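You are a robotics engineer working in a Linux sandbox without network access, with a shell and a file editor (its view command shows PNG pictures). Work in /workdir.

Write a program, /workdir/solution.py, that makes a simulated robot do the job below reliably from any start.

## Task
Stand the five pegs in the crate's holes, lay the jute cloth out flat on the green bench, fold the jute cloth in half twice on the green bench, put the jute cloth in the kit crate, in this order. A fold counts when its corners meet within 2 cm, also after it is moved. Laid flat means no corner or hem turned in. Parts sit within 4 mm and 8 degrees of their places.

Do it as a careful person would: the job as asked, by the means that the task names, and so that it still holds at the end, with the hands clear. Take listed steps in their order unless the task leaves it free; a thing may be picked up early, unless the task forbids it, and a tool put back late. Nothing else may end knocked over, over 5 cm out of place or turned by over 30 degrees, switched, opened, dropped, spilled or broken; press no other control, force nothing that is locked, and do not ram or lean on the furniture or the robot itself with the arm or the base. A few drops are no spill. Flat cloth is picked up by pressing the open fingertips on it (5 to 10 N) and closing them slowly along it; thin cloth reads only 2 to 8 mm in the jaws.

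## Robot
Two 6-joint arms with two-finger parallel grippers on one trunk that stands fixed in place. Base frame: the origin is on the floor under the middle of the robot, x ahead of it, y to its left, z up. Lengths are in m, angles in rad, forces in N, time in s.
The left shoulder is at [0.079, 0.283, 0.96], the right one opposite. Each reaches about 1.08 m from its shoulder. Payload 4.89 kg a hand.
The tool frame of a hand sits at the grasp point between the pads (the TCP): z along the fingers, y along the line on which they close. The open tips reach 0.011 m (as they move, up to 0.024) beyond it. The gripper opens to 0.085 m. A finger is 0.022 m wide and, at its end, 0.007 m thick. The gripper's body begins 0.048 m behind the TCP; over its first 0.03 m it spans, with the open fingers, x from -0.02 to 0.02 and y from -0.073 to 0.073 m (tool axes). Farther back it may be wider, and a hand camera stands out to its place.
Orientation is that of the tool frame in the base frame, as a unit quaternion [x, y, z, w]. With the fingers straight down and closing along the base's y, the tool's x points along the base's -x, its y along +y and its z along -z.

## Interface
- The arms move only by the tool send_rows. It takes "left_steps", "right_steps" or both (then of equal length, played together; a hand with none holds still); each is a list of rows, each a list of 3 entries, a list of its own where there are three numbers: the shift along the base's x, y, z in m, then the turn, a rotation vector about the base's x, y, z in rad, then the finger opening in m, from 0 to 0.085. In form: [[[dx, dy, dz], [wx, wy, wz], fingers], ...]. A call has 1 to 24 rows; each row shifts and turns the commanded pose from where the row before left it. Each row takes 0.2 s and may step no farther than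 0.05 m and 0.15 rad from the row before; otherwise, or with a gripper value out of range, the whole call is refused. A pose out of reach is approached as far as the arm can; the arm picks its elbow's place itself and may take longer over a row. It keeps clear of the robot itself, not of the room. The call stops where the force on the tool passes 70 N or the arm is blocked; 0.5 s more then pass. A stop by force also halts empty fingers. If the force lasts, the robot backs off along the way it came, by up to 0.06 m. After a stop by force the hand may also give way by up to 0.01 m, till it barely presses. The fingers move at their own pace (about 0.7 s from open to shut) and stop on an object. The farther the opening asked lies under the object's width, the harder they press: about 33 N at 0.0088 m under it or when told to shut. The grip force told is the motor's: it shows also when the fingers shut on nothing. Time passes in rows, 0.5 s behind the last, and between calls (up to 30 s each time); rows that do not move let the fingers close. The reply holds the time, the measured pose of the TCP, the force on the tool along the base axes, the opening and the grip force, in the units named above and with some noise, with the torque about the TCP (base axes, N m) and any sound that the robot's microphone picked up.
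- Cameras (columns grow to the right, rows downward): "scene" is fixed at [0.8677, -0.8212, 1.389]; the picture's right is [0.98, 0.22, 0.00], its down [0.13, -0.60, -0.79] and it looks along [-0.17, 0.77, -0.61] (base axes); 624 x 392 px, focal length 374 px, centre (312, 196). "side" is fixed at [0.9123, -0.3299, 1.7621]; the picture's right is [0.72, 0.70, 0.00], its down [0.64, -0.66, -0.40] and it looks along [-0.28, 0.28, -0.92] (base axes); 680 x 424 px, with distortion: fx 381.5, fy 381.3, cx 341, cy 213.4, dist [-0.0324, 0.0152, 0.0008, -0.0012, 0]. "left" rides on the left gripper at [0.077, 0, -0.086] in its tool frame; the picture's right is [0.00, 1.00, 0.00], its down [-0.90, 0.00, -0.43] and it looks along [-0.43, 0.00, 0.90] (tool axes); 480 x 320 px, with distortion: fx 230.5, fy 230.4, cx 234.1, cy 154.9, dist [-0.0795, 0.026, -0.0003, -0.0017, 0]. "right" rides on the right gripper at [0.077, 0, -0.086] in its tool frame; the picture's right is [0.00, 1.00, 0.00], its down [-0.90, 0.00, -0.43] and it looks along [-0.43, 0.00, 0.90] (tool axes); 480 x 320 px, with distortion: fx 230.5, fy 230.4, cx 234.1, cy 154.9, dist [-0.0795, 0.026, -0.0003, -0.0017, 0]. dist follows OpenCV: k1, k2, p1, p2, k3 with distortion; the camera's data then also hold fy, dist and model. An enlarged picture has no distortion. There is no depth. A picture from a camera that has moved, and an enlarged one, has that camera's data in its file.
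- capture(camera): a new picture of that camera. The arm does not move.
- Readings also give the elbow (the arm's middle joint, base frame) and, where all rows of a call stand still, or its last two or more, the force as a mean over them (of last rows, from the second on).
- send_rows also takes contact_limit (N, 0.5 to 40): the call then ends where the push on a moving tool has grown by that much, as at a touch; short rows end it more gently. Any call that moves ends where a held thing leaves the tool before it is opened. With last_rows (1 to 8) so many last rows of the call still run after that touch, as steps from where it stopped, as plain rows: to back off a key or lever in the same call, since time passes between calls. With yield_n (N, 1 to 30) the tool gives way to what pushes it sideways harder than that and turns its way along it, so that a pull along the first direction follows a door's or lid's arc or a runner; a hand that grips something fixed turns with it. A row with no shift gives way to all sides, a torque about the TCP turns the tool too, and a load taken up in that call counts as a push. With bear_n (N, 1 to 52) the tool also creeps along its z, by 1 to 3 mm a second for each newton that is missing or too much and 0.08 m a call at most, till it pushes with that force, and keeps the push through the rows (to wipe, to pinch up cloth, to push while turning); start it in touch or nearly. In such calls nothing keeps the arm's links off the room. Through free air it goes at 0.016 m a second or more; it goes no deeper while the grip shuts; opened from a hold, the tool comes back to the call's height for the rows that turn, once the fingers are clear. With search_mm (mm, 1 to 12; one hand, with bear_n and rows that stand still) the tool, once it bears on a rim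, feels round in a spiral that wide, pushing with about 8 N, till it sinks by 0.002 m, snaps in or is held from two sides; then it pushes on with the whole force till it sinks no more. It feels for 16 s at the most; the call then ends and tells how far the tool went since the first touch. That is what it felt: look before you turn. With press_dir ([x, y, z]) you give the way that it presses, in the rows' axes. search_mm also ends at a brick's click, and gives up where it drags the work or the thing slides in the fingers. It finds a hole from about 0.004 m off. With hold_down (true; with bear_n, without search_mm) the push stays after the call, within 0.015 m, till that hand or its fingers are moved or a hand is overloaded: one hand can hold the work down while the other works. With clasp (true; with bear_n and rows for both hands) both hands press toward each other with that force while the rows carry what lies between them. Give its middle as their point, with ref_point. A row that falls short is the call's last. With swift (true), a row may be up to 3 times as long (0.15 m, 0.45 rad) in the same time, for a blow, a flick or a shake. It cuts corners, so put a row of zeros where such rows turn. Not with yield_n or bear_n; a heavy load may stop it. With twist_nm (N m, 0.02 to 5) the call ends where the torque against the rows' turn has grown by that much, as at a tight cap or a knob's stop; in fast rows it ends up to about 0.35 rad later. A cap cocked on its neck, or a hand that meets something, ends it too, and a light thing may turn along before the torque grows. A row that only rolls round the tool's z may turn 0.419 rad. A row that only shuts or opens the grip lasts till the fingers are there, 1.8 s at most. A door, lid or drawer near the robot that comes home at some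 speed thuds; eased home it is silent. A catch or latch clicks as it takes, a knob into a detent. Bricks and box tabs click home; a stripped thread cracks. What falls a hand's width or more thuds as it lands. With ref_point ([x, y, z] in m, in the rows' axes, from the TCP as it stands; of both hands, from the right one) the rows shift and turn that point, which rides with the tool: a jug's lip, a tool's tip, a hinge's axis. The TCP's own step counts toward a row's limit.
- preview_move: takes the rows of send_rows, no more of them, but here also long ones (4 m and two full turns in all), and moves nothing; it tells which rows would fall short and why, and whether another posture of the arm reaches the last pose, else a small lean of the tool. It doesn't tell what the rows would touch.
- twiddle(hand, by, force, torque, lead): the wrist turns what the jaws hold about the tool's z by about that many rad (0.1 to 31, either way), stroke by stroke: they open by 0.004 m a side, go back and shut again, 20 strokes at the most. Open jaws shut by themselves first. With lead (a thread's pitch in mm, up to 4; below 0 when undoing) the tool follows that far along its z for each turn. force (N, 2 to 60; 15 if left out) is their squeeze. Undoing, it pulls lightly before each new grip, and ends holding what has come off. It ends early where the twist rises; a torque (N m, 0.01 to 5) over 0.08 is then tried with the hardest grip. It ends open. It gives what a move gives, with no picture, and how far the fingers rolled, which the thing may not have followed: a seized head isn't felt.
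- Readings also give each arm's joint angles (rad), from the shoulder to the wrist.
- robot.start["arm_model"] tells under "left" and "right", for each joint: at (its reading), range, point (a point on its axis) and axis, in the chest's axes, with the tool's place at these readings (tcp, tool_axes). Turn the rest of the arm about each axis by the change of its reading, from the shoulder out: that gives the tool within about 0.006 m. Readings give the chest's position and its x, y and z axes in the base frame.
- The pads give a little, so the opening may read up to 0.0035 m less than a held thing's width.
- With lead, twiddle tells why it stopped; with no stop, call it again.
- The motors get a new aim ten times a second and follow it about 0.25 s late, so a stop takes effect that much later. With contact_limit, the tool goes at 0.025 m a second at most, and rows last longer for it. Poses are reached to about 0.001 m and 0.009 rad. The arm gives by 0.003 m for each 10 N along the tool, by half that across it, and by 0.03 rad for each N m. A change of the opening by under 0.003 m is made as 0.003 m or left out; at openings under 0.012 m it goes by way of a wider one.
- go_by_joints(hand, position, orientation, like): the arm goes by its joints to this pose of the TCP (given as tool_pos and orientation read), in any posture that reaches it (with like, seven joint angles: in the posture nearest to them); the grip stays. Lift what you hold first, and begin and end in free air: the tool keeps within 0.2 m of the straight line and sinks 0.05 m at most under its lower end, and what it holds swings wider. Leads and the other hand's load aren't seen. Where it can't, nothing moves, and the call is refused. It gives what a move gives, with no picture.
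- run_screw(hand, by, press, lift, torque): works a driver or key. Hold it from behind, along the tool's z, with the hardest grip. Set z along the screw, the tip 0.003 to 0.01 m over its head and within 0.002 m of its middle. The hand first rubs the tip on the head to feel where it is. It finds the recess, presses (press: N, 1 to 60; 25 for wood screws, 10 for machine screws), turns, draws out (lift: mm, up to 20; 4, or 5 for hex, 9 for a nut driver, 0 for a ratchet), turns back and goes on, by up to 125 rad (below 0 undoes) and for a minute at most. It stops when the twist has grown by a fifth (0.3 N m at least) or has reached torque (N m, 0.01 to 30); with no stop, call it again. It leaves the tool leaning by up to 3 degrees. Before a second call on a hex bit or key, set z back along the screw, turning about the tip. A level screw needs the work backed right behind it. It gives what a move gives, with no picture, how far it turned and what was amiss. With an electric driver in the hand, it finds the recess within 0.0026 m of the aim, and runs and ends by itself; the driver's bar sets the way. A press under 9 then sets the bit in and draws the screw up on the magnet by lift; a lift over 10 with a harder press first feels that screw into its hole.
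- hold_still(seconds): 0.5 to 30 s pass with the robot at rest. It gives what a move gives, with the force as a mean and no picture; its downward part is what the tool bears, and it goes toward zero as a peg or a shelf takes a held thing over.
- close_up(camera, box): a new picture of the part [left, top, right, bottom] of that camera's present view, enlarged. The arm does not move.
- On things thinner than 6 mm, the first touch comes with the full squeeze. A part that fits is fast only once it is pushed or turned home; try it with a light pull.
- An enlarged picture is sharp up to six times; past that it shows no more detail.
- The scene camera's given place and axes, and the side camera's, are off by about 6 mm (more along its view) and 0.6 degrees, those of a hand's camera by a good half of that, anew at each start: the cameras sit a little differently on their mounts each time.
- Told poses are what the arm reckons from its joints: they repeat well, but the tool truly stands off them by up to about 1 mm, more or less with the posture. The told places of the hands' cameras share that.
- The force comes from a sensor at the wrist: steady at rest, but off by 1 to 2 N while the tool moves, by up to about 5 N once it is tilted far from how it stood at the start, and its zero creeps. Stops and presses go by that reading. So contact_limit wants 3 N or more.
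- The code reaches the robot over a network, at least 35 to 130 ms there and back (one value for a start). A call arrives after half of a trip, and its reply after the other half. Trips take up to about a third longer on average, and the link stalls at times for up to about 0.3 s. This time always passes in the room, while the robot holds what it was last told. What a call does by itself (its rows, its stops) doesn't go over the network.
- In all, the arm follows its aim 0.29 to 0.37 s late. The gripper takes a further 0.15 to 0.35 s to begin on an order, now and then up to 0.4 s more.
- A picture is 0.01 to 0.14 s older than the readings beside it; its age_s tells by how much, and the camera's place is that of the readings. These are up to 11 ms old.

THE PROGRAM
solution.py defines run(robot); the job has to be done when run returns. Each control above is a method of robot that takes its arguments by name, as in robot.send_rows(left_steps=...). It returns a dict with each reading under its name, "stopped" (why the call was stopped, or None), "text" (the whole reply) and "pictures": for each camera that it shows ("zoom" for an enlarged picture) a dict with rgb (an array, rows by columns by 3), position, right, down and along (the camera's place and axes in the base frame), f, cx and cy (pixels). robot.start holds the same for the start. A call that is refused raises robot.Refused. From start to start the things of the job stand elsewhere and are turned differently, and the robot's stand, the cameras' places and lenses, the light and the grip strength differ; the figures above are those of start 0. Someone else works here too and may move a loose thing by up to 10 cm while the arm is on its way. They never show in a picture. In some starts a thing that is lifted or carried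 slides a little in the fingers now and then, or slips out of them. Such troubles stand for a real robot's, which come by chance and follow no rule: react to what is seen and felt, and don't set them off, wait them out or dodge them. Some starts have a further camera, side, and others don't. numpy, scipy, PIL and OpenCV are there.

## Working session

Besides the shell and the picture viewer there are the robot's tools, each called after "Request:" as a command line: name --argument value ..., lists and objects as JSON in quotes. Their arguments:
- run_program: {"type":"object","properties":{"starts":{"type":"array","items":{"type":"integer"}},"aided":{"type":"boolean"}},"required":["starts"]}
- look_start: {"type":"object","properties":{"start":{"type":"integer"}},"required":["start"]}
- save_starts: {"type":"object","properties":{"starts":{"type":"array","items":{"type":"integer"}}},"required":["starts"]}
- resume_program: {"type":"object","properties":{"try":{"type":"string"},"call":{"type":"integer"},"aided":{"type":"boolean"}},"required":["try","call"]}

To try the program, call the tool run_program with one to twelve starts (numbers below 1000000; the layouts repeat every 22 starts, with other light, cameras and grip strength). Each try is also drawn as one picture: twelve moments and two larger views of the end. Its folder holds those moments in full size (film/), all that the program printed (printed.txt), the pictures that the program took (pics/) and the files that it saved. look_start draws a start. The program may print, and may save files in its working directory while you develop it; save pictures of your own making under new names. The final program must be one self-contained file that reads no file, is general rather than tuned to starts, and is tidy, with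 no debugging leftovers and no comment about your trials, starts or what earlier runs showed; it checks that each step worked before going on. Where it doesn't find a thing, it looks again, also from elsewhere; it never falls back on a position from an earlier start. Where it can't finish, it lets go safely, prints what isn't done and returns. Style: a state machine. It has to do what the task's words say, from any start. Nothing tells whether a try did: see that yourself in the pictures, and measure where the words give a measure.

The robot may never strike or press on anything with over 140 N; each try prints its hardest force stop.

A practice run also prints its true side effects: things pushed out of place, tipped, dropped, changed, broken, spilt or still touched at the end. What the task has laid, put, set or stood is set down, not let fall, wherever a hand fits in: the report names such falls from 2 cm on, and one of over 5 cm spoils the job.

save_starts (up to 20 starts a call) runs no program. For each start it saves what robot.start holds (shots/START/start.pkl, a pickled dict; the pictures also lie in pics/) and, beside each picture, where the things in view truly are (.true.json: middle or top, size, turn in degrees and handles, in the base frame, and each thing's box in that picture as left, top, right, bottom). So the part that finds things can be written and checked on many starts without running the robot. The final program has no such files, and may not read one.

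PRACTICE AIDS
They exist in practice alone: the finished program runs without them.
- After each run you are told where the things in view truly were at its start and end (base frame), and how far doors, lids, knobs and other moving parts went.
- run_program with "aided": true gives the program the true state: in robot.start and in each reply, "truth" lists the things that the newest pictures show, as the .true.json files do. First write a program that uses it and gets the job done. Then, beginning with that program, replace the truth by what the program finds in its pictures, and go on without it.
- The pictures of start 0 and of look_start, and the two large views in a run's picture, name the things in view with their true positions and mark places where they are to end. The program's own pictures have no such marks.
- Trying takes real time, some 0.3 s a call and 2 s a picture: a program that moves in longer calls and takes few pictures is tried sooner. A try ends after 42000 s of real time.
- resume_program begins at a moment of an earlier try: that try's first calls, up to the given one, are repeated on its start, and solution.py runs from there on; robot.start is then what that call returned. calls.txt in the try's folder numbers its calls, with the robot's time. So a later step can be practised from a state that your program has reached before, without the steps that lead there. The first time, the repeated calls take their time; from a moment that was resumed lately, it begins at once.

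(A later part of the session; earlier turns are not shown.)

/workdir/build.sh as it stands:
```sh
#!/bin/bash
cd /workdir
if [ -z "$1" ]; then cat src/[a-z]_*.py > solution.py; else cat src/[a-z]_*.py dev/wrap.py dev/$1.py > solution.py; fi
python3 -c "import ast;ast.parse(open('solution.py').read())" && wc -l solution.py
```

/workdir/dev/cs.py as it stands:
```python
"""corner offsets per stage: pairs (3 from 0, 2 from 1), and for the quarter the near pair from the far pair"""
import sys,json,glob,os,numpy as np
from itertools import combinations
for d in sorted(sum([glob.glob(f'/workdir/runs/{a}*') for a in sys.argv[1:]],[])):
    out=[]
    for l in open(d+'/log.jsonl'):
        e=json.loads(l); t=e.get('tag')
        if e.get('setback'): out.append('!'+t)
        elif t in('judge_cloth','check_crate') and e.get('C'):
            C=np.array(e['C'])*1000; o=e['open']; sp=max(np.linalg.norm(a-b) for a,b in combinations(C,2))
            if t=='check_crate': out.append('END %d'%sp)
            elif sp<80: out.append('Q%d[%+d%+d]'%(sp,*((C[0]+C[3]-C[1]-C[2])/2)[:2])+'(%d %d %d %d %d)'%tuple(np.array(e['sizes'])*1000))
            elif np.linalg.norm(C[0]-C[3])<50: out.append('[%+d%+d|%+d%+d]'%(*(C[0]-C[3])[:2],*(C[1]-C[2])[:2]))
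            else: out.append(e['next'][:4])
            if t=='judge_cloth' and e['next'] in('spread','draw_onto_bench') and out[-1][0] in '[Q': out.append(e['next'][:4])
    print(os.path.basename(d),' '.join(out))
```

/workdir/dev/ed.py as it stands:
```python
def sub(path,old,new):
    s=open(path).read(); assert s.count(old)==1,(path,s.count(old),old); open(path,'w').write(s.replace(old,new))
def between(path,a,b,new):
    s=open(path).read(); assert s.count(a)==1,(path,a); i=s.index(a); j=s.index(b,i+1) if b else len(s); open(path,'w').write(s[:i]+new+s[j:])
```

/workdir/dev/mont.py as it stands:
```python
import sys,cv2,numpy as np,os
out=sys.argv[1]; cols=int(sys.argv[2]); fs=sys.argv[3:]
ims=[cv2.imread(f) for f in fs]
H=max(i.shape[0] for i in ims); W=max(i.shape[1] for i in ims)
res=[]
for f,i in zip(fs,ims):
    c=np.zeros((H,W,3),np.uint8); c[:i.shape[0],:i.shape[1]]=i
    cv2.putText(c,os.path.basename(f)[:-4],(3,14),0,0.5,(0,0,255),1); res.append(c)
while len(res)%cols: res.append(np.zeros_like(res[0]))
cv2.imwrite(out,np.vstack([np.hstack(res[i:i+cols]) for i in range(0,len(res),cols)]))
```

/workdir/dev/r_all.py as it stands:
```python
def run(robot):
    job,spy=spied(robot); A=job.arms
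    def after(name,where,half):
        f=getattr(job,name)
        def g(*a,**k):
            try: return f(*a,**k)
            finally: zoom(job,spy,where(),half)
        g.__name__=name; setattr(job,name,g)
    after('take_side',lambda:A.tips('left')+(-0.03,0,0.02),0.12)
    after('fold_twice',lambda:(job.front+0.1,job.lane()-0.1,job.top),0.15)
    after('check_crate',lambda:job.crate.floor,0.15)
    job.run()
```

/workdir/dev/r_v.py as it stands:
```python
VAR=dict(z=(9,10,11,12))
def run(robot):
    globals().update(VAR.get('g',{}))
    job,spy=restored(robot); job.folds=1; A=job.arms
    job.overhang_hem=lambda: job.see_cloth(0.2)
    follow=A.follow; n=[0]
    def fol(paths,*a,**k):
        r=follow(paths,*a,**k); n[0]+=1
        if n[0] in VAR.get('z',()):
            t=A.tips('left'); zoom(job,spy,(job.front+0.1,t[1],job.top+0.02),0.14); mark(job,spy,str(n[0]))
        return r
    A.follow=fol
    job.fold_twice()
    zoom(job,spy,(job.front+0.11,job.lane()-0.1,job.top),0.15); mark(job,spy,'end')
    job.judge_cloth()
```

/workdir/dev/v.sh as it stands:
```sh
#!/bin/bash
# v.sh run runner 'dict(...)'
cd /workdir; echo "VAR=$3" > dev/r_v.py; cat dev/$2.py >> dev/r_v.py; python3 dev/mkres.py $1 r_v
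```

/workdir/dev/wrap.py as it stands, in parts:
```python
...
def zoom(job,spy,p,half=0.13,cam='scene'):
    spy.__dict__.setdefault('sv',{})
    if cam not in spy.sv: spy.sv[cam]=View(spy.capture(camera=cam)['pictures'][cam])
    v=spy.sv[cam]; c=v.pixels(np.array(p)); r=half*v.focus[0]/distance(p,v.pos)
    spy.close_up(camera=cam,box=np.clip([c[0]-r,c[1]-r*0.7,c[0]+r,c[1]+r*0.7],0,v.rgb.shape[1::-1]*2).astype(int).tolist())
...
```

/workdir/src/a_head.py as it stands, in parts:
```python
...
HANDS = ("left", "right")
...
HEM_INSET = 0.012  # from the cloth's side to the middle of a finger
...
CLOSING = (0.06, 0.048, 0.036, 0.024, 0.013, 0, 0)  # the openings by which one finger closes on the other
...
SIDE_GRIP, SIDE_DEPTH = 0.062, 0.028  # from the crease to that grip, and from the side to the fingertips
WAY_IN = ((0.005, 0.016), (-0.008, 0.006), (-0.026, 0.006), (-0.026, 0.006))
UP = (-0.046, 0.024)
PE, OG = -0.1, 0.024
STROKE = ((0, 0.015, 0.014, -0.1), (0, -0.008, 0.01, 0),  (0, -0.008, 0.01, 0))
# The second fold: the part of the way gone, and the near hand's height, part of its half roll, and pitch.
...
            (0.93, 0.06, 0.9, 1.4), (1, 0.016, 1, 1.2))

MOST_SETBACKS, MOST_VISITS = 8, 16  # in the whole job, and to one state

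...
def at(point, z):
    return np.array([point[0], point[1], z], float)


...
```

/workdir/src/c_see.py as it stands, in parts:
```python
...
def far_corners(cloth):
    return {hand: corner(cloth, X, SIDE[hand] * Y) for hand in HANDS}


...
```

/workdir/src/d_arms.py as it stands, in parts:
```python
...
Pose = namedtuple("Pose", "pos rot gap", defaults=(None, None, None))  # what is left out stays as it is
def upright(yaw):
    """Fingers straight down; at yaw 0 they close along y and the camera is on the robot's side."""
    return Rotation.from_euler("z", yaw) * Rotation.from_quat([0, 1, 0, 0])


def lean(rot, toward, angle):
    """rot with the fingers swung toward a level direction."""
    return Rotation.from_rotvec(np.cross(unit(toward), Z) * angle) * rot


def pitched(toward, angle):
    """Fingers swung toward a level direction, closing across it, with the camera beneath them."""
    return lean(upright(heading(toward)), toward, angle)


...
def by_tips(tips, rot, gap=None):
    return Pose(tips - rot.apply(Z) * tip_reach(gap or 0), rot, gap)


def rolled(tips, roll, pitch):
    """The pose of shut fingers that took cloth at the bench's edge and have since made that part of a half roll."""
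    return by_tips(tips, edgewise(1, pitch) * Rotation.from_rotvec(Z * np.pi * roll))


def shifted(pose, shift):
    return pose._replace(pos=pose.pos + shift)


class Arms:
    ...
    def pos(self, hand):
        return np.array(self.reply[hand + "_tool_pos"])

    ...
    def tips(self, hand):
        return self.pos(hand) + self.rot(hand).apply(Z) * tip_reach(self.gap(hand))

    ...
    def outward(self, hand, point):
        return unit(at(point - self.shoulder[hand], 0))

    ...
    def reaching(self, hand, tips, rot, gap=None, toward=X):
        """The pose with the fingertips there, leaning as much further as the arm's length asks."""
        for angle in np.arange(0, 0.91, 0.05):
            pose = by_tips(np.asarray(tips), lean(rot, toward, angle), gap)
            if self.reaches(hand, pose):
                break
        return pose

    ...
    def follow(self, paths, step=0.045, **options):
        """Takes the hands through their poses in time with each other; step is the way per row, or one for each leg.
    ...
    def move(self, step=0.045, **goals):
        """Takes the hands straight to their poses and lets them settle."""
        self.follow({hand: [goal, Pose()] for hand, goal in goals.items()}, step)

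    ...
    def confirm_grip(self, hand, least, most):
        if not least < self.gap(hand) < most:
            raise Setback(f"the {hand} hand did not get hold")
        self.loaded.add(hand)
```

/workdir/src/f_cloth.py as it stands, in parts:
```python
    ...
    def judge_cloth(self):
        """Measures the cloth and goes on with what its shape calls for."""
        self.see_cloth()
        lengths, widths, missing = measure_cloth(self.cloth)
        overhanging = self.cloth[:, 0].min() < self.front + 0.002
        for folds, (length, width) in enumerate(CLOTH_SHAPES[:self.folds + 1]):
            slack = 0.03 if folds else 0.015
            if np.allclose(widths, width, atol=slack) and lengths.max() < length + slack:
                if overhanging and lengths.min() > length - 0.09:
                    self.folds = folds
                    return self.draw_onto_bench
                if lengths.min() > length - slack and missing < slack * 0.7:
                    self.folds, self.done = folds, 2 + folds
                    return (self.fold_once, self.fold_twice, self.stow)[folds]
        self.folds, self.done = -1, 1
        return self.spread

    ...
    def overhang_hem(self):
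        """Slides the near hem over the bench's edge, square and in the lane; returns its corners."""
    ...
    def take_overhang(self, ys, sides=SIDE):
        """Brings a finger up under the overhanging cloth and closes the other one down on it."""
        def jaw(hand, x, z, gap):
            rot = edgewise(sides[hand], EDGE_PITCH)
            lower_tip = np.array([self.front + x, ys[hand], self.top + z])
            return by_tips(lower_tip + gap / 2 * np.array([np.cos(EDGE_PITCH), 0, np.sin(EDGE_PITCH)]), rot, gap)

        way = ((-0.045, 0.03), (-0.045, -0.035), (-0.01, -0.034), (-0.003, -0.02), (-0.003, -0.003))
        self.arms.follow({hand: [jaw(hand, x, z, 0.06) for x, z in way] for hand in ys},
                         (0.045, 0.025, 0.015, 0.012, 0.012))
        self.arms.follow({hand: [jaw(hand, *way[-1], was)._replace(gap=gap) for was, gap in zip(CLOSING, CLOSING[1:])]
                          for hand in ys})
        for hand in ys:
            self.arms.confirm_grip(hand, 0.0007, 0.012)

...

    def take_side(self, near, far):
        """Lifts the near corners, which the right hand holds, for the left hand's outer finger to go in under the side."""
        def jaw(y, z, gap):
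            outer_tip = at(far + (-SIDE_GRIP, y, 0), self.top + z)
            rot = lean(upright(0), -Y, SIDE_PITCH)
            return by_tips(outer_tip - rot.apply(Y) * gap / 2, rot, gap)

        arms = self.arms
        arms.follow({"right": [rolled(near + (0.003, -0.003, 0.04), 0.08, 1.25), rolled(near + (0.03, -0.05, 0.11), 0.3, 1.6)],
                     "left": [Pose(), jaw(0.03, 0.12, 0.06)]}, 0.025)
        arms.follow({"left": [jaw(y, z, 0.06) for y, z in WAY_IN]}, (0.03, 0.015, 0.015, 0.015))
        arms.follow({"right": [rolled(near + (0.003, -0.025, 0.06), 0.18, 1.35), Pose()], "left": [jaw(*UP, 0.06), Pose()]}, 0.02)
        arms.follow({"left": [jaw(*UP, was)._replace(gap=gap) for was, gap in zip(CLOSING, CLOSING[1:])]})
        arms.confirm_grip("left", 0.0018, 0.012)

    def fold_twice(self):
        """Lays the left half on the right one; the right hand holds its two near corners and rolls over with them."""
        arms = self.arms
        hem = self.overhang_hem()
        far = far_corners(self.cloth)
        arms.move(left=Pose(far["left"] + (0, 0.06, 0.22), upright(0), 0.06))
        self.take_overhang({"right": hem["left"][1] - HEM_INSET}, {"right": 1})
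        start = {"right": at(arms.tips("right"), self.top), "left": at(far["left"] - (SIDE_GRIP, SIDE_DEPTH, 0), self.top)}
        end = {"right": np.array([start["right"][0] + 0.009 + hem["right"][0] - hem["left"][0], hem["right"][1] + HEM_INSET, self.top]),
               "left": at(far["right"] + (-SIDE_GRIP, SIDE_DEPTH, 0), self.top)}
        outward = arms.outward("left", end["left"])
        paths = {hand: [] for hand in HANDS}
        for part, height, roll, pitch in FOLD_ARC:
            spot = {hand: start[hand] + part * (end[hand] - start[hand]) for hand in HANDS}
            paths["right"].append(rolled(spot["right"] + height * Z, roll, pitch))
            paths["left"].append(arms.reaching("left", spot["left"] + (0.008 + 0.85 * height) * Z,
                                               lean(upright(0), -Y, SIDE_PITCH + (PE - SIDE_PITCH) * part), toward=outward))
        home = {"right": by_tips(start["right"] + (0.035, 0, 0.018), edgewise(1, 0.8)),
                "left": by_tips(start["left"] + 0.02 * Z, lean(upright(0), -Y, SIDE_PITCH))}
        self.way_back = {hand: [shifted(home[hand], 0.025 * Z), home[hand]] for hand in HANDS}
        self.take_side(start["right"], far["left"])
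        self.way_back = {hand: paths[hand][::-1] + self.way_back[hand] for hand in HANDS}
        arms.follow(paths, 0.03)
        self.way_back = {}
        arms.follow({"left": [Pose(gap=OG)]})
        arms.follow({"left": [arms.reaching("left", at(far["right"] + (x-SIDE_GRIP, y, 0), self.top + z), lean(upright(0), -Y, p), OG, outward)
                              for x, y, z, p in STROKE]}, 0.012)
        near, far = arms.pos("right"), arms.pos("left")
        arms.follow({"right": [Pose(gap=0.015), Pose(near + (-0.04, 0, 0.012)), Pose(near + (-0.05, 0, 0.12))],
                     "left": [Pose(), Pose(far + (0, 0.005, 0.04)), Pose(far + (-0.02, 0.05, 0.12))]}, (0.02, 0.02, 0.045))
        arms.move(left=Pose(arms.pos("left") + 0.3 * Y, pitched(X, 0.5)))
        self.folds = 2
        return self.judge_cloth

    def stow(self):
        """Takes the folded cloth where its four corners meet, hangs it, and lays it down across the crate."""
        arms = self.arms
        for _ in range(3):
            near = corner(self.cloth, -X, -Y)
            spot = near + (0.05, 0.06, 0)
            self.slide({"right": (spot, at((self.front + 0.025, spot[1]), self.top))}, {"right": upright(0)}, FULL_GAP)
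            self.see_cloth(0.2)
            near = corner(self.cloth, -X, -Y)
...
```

View /tmp/m.png

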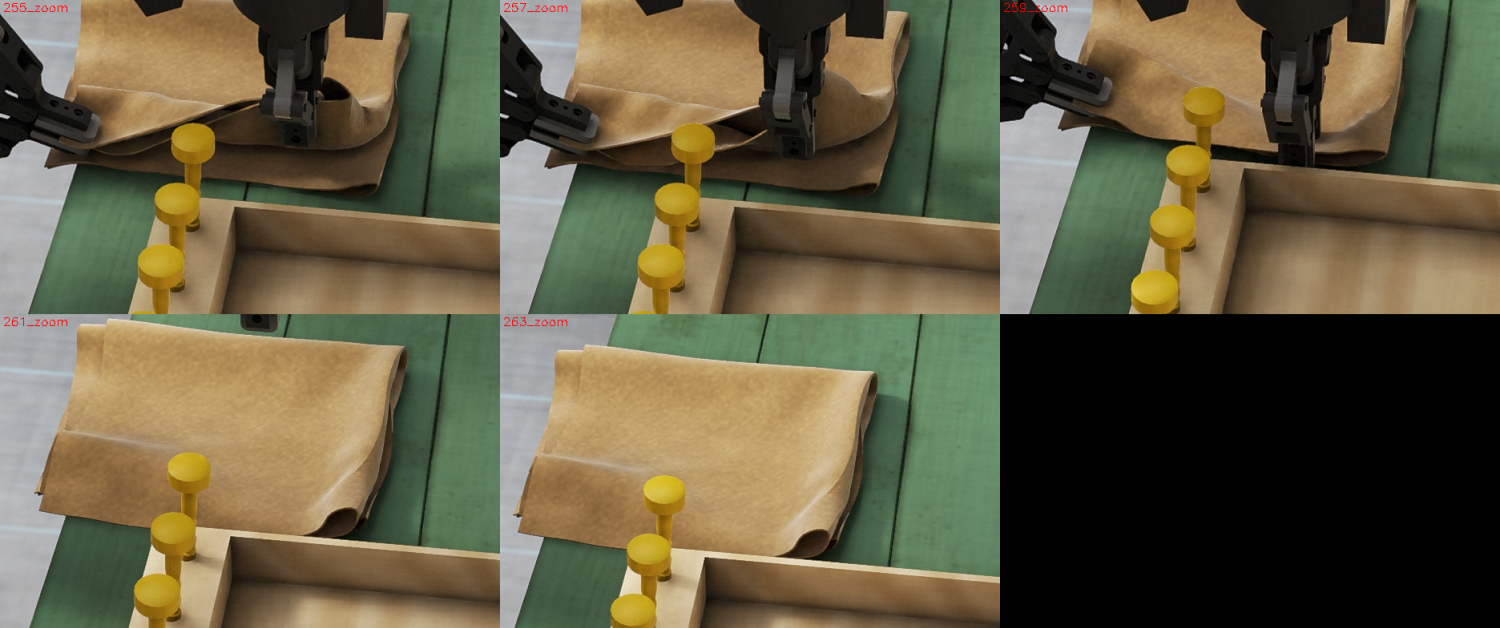

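```bash
cd /workdir && cat > /tmp/e.py <<'EOF'
import sys; sys.path.insert(0,'dev')
from ed import *
sub('src/f_cloth.py','''0.009 + hem["right"][0] - hem["left"][0], hem["right"][1] + HEM_INSET, self.top]),''','''EX + hem["right"][0] - hem["left"][0], hem["right"][1] + HEM_INSET + EY, self.top]),''')
sub('src/f_cloth.py','''at(far["right"] + (-SIDE_GRIP, SIDE_DEPTH, 0), self.top)}''','''at(far["right"] + (-SIDE_GRIP-SLACK, SIDE_DEPTH, 0), self.top)}''')
sub('src/f_cloth.py','''at(far["left"] - (SIDE_GRIP, SIDE_DEPTH, 0), self.top)}''','''at(far["left"] - (SIDE_GRIP+SLACK, SIDE_DEPTH, 0), self.top)}''')
sub('src/f_cloth.py','(x-SIDE_GRIP, y, 0)','(x-SIDE_GRIP-SLACK, y, 0)')
sub('src/a_head.py','PE, OG = -0.1, 0.024','PE, OG, EX, EY, SLACK = -0.1, 0.024, 0.007, 0.006, 0.007')
sub('src/a_head.py','0.062, 0.028','0.062, 0.034')
sub('src/a_head.py','STROKE = ((0, 0.015, 0.014, -0.1), (0, -0.008, 0.01, 0),  (0, -0.008, 0.01, 0))','STROKE = ((0, 0.018, 0.022, -0.1), (0, -0.004, 0.018, 0),  (0, -0.004, 0.018, 0))')
EOF
python3 /tmp/e.py; dev/v.sh 060_start82 r_f4 'dict(z=(9,11))'
```

```text
(no output)
```

Request:
resume_program --try "060_start82" --call 204 --aided true

```text
start 82: the program ran to its end; ended at 367 s after 21 calls; force stops 0; side effects: none; picture: runs/062_start82/film.png
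truly, at the start (base frame, m): ground peg middle [0.802, 0.238, 0.798], turned -88.0 degrees; ground peg middle [0.836, 0.287, 0.798], turned -88.0 degrees; ground peg middle [0.874, 0.241, 0.798], turned -88.0 degrees; ground peg middle [0.908, 0.29, 0.798], turned -88.0 degrees; ground peg middle [0.946, 0.244, 0.798], turned -88.0 degrees; jute cloth middle [0.839, -0.001, 0.743], its own corners [[0.734, 0.187, 0.741], [0.658, -0.149, 0.742], [0.712, -0.057, 0.742], [0.854, 0.068, 0.743]], 56% lying open; green bench top [0.86, -0.01, 0.74], turned -90.0 degrees; kit crate top [0.839, -0.37, 0.745], turned -90.0 degrees; peg block middle [0.875, 0.268, 0.757], turned -88.0 degrees; kit crate middle [0.82, -0.37, 0.76], turned -90.0 degrees
truly, at the end (base frame, m): ground peg middle [0.677, -0.466, 0.798], turned 106.0 degrees; ground peg middle [0.677, -0.37, 0.798], turned 103.0 degrees; ground peg middle [0.677, -0.418, 0.798], turned 105.0 degrees; ground peg middle [0.677, -0.274, 0.798], turned 102.0 degrees; ground peg middle [0.677, -0.323, 0.798], turned 104.0 degrees; jute cloth middle [0.669, -0.113, 0.745], its own corners [[0.56, -0.195, 0.742], [0.566, -0.189, 0.734], [0.564, -0.189, 0.735], [0.563, -0.189, 0.739]], 26% lying open; green bench top [0.86, -0.01, 0.74], turned -90.0 degrees; kit crate top [0.838, -0.37, 0.745], turned -90.0 degrees; peg block middle [0.875, 0.268, 0.757], turned -88.0 degrees; kit crate middle [0.818, -0.37, 0.76], turned -90.0 degrees
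```

```bash
cd /workdir && dev/v.sh 060_start82 r_f4 'dict(z=(9,11),g=dict(SLACK=0.014,OG=0.04,STROKE=((0,0.014,0.022,-0.1),(0,0.0,0.04,0))))'
```

```text
(no output)
```

Request:
resume_program --try "060_start82" --call 204 --aided true

```text
start 82: the program ran to its end; ended at 367 s after 21 calls; force stops 0; side effects: none; picture: runs/063_start82/film.png
truly, at the start (base frame, m): ground peg middle [0.802, 0.238, 0.798], turned -88.0 degrees; ground peg middle [0.836, 0.287, 0.798], turned -88.0 degrees; ground peg middle [0.874, 0.241, 0.798], turned -88.0 degrees; ground peg middle [0.908, 0.29, 0.798], turned -88.0 degrees; ground peg middle [0.946, 0.244, 0.798], turned -88.0 degrees; jute cloth middle [0.839, -0.001, 0.743], its own corners [[0.734, 0.187, 0.741], [0.658, -0.149, 0.742], [0.712, -0.057, 0.742], [0.854, 0.068, 0.743]], 56% lying open; green bench top [0.86, -0.01, 0.74], turned -90.0 degrees; kit crate top [0.839, -0.37, 0.745], turned -90.0 degrees; peg block middle [0.875, 0.268, 0.757], turned -88.0 degrees; kit crate middle [0.82, -0.37, 0.76], turned -90.0 degrees
truly, at the end (base frame, m): ground peg middle [0.677, -0.466, 0.798], turned 106.0 degrees; ground peg middle [0.677, -0.37, 0.798], turned 103.0 degrees; ground peg middle [0.677, -0.418, 0.798], turned 105.0 degrees; ground peg middle [0.677, -0.274, 0.798], turned 102.0 degrees; ground peg middle [0.677, -0.323, 0.798], turned 104.0 degrees; jute cloth middle [0.665, -0.112, 0.745], its own corners [[0.556, -0.192, 0.733], [0.566, -0.189, 0.732], [0.565, -0.19, 0.733], [0.558, -0.191, 0.73]], 26% lying open; green bench top [0.86, -0.01, 0.74], turned -90.0 degrees; kit crate top [0.838, -0.37, 0.745], turned -90.0 degrees; peg block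 middle [0.875, 0.268, 0.757], turned -88.0 degrees; kit crate middle [0.818, -0.37, 0.76], turned -90.0 degrees
```

```bash
cd /workdir && cat > dev/zz.sh <<'EOF'
#!/bin/bash
# zz.sh cols runs... : montage of all zooms of those runs
cd /workdir; c=$1; shift; python3 dev/mont.py /tmp/m.png $c $(for r in "$@"; do ls runs/$r*/pics/*zoom.png; done); python3 -c "
import cv2;i=cv2.imread('/tmp/m.png');s=min(1,1300/i.shape[1]);cv2.imwrite('/tmp/m.png',cv2.resize(i,None,fx=s,fy=s,interpolation=cv2.INTER_AREA))"
EOF
chmod +x dev/zz.sh; dev/zz.sh 3 062 063; python3 dev/lg.py 062_start82 mark | cut -c1-120;python3 dev/lg.py 063_start82 mark | cut -c1-120; python3 dev/cs.py 062 063
```

```text
 354.6 n 13 mark gaps [2.5 2.5] 9 tips [ 716.7 -164.2  761.5  594.3 -171.8  756.4] f [-0.4 -0.6 -0.5  1.  -0.4  1.2]
            C [[576, -187, 764], [567, -189, 733], [565, -189, 735], [575, -178, 763]] open 0.24
 358.0 n 16 mark gaps [24.3  2.5] 11 tips [ 716.7 -201.9  758.8  593.9 -171.5  756.9] f [ 0.2  0.  -0.5  0.6 -0.4  0.9]
            C [[576, -187, 764], [567, -189, 734], [565, -189, 735], [575, -178, 763]] open 0.25
 362.7 n 19 mark gaps [24.3 14.4] end tips [ 708.4  148.8  881.2  543.8 -171.6  876.6] f [-0.1 -0.3 -0.7  0.7 -0.6  0.4]
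            C [[560, -195, 742], [566, -189, 734], [564, -189, 735], [563, -189, 739]] open 0.26
 354.6 n 13 mark gaps [2.5 2.5] 9 tips [ 710.  -164.4  761.9  594.  -172.1  756.7] f [-0.1 -0.6 -0.2  0.6 -0.5  0.6]
            C [[576, -187, 763], [567, -189, 734], [565, -190, 736], [575, -178, 763]] open 0.24
 357.9 n 16 mark gaps [40.5  2.5] 11 tips [ 709.3 -197.2  780.3  594.1 -172.   756.6] f [ 0.1 -0.7 -0.9  0.5 -0.7  1. ]
            C [[576, -187, 763], [567, -189, 735], [565, -190, 737], [575, -178, 763]] open 0.25
 362.9 n 19 mark gaps [40.5 14.4] end tips [ 699.9  153.2  902.8  543.9 -171.7  876.3] f [-0.2 -0.2 -0.2  0.6 -0.6  0.7]
            C [[556, -192, 733], [566, -189, 732], [565, -190, 733], [558, -191, 730]] open 0.26
062_start82 Q11[-3-3](226 215 173 181 8) draw
063_start82 Q10[-8-2](227 219 175 182 10) draw
```

View /tmp/m.png

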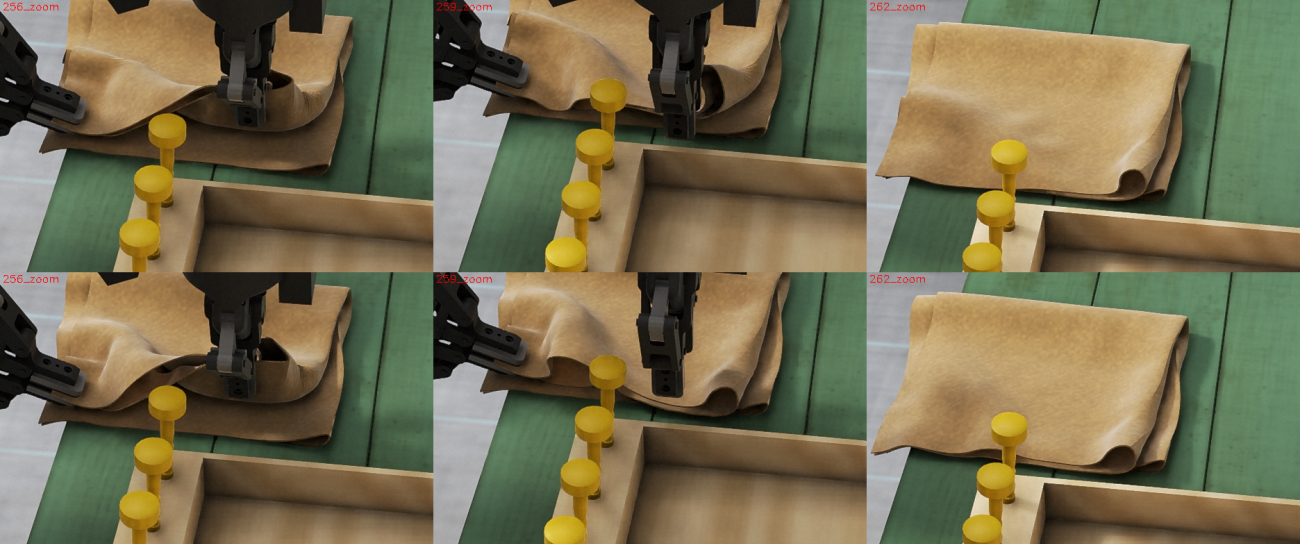

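View /tmp/m2.png

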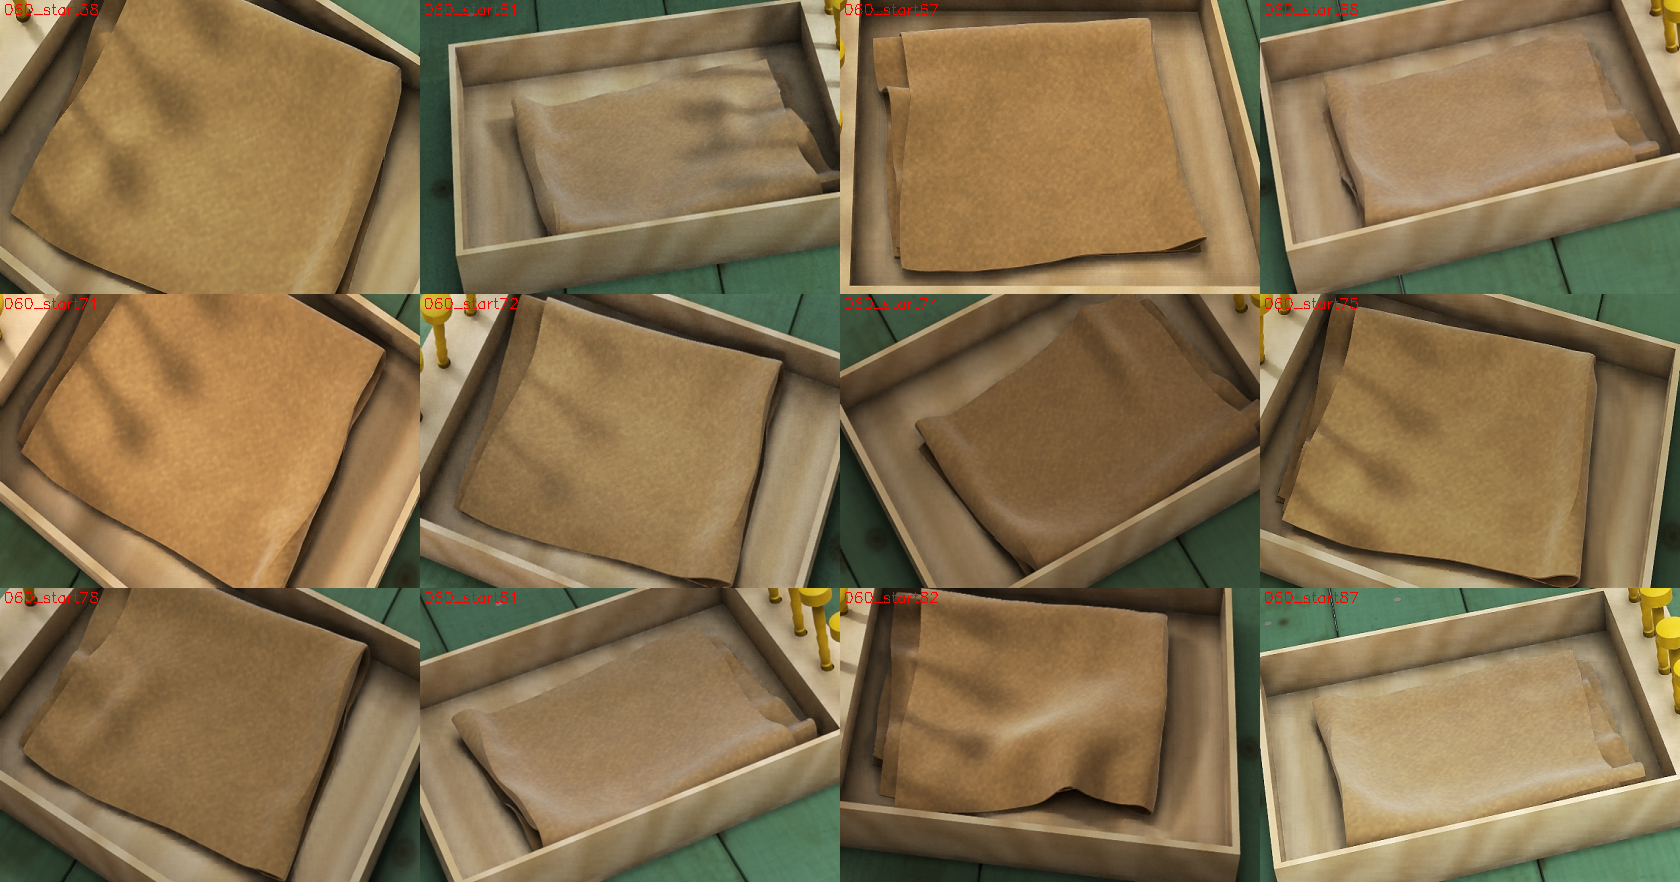

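```bash
cd /workdir && cat > /tmp/e.py <<'EOF'
import sys; sys.path.insert(0,'dev')
from ed import *
between('src/f_cloth.py','    def take_side(self','    def stow(self)','''    def take_side(self, near, far):
        """Raises the near corners in the right hand so that a finger of the left one can go in under the cloth's side."""
        def jaw(y, z, gap=CLOSING[0]):
            rot = lean(upright(0), -Y, SIDE_PITCH)
            return by_tips(far + (-SIDE_GRIP, y, z) - rot.apply(Y) * gap / 2, rot, gap)

        arms, last = self.arms, (-0.046, 0.024)
        arms.follow({"right": [rolled(near + (0.003, -0.003, 0.04), 0.08, 1.25),
                               rolled(near + (0.03, -0.05, 0.11), 0.3, 1.6)], "left": [Pose(), jaw(0.03, 0.12)]}, 0.025)
        arms.follow({"left": [jaw(0.005, 0.016), jaw(-0.008, 0.006), jaw(-0.026, 0.006), Pose()]},
                    (0.03, 0.015, 0.015, 0.015))
        arms.follow({"right": [rolled(near + (0.003, -0.025, 0.06), 0.18, 1.35), Pose()], "left": [jaw(*last), Pose()]},
                    0.02)
        arms.follow({"left": [jaw(*last, was)._replace(gap=gap) for was, gap in zip(CLOSING, CLOSING[1:])]})
        arms.confirm_grip("left", 0.0007, 0.012)

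    def fold_twice(self):
        """Lays the left half on the right one; the right hand holds its two near corners and rolls over with them."""
        arms = self.arms
        hem = self.overhang_hem()
        far = {hand: at(end, self.top) for hand, end in far_corners(self.cloth).items()}
        arms.move(left=Pose(far["left"] + (0, 0.06, 0.22), upright(0), CLOSING[0]))
        self.take_overhang({"right": hem["left"][1] - HEM_INSET}, {"right": 1})
        start = {"right": at(arms.tips("right"), self.top), "left": far["left"] - (SIDE_GRIP, SIDE_DEPTH, 0)}
        end = {"right": start["right"] + hem["right"] - hem["left"] + 2 * HEM_INSET * Y + SPRING_BACK,
               "left": far["right"] + (-SIDE_GRIP, SIDE_DEPTH, 0)}

        def far_hand(tips, pitch, gap=None):
            return arms.reaching("left", tips, lean(upright(0), -Y, pitch), gap, arms.outward("left", end["left"]))

        paths = {hand: [] for hand in HANDS}
        for part, height, roll, pitch in FOLD_ARC:
            spot = {hand: start[hand] + part * (end[hand] - start[hand]) for hand in HANDS}
            paths["right"].append(rolled(spot["right"] + height * Z, roll, pitch))
            paths["left"].append(far_hand(spot["left"] + (0.008 + 0.85 * height) * Z, SIDE_PITCH - 0.6 * part))
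        home = {"right": rolled(start["right"] + (0.035, 0, 0.018), 0, 0.8),
                "left": far_hand(start["left"] + 0.02 * Z, SIDE_PITCH)}
        self.way_back = {hand: [shifted(home[hand], 0.025 * Z), home[hand]] for hand in HANDS}
        self.take_side(start["right"], far["left"])
        self.way_back = {hand: paths[hand][::-1] + self.way_back[hand] for hand in HANDS}
        arms.follow(paths, 0.03)
        self.way_back = {}
        arms.follow({"left": [Pose(gap=0.04)]})
        arms.follow({"left": [far_hand(end["left"] + (0, -0.02, 0.022), -0.1, 0.04),
                              far_hand(end["left"] + (0, -0.034, 0.04), 0, 0.04)]}, 0.012)
        near, clear = arms.pos("right"), arms.pos("left") + (-0.02, 0.05, 0.1)
        arms.follow({"right": [Pose(gap=0.015), Pose(near + (-0.04, 0, 0.012)), Pose(near + (-0.05, 0, 0.12))],
                     "left": [Pose(), Pose(clear), Pose()]}, (0.02, 0.02, 0.045))
        arms.move(left=Pose(clear + 0.3 * Y, pitched(X, 0.5)))
        self.folds = 2
        return self.judge_cloth

''')
between('src/a_head.py','SIDE_PITCH = 0.5','MOST_SETBACKS','''SIDE_PITCH = 0.5  # of the hand that takes the once folded cloth by its side
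SIDE_GRIP, SIDE_DEPTH = 0.062, 0.034  # from the crease to that grip, and from the side to its fingertips
SPRING_BACK = (0.012, 0.007, 0)  # how far inside their place the near corners are let go, as they spring outward
# The second fold: the part of the way gone, and the near hand's height, part of its half roll, and pitch.
FOLD_ARC = ((0.25, 0.102, 0.33, 1.5), (0.5, 0.148, 0.52, 1.57), (0.75, 0.12, 0.7, 1.55), (0.93, 0.06, 0.9, 1.4),
            (1, 0.016, 1, 1.2))

''')
sub('src/f_cloth.py','slack = 0.03 if folds else 0.015','slack = 0.02 if folds else 0.015')
sub('src/f_cloth.py','''[jaw(hand, x, z, 0.06) for x, z in way]''','''[jaw(hand, x, z, CLOSING[0]) for x, z in way]''')
EOF
python3 /tmp/e.py; grep -n "reaching" src/d_arms.py; sed -i 's/    after(.take_side.*//' dev/r_all.py; ./build.sh r_all
```

```text
89:    def reaching(self, hand, tips, rot, gap=None, toward=X):
1256 solution.py
```

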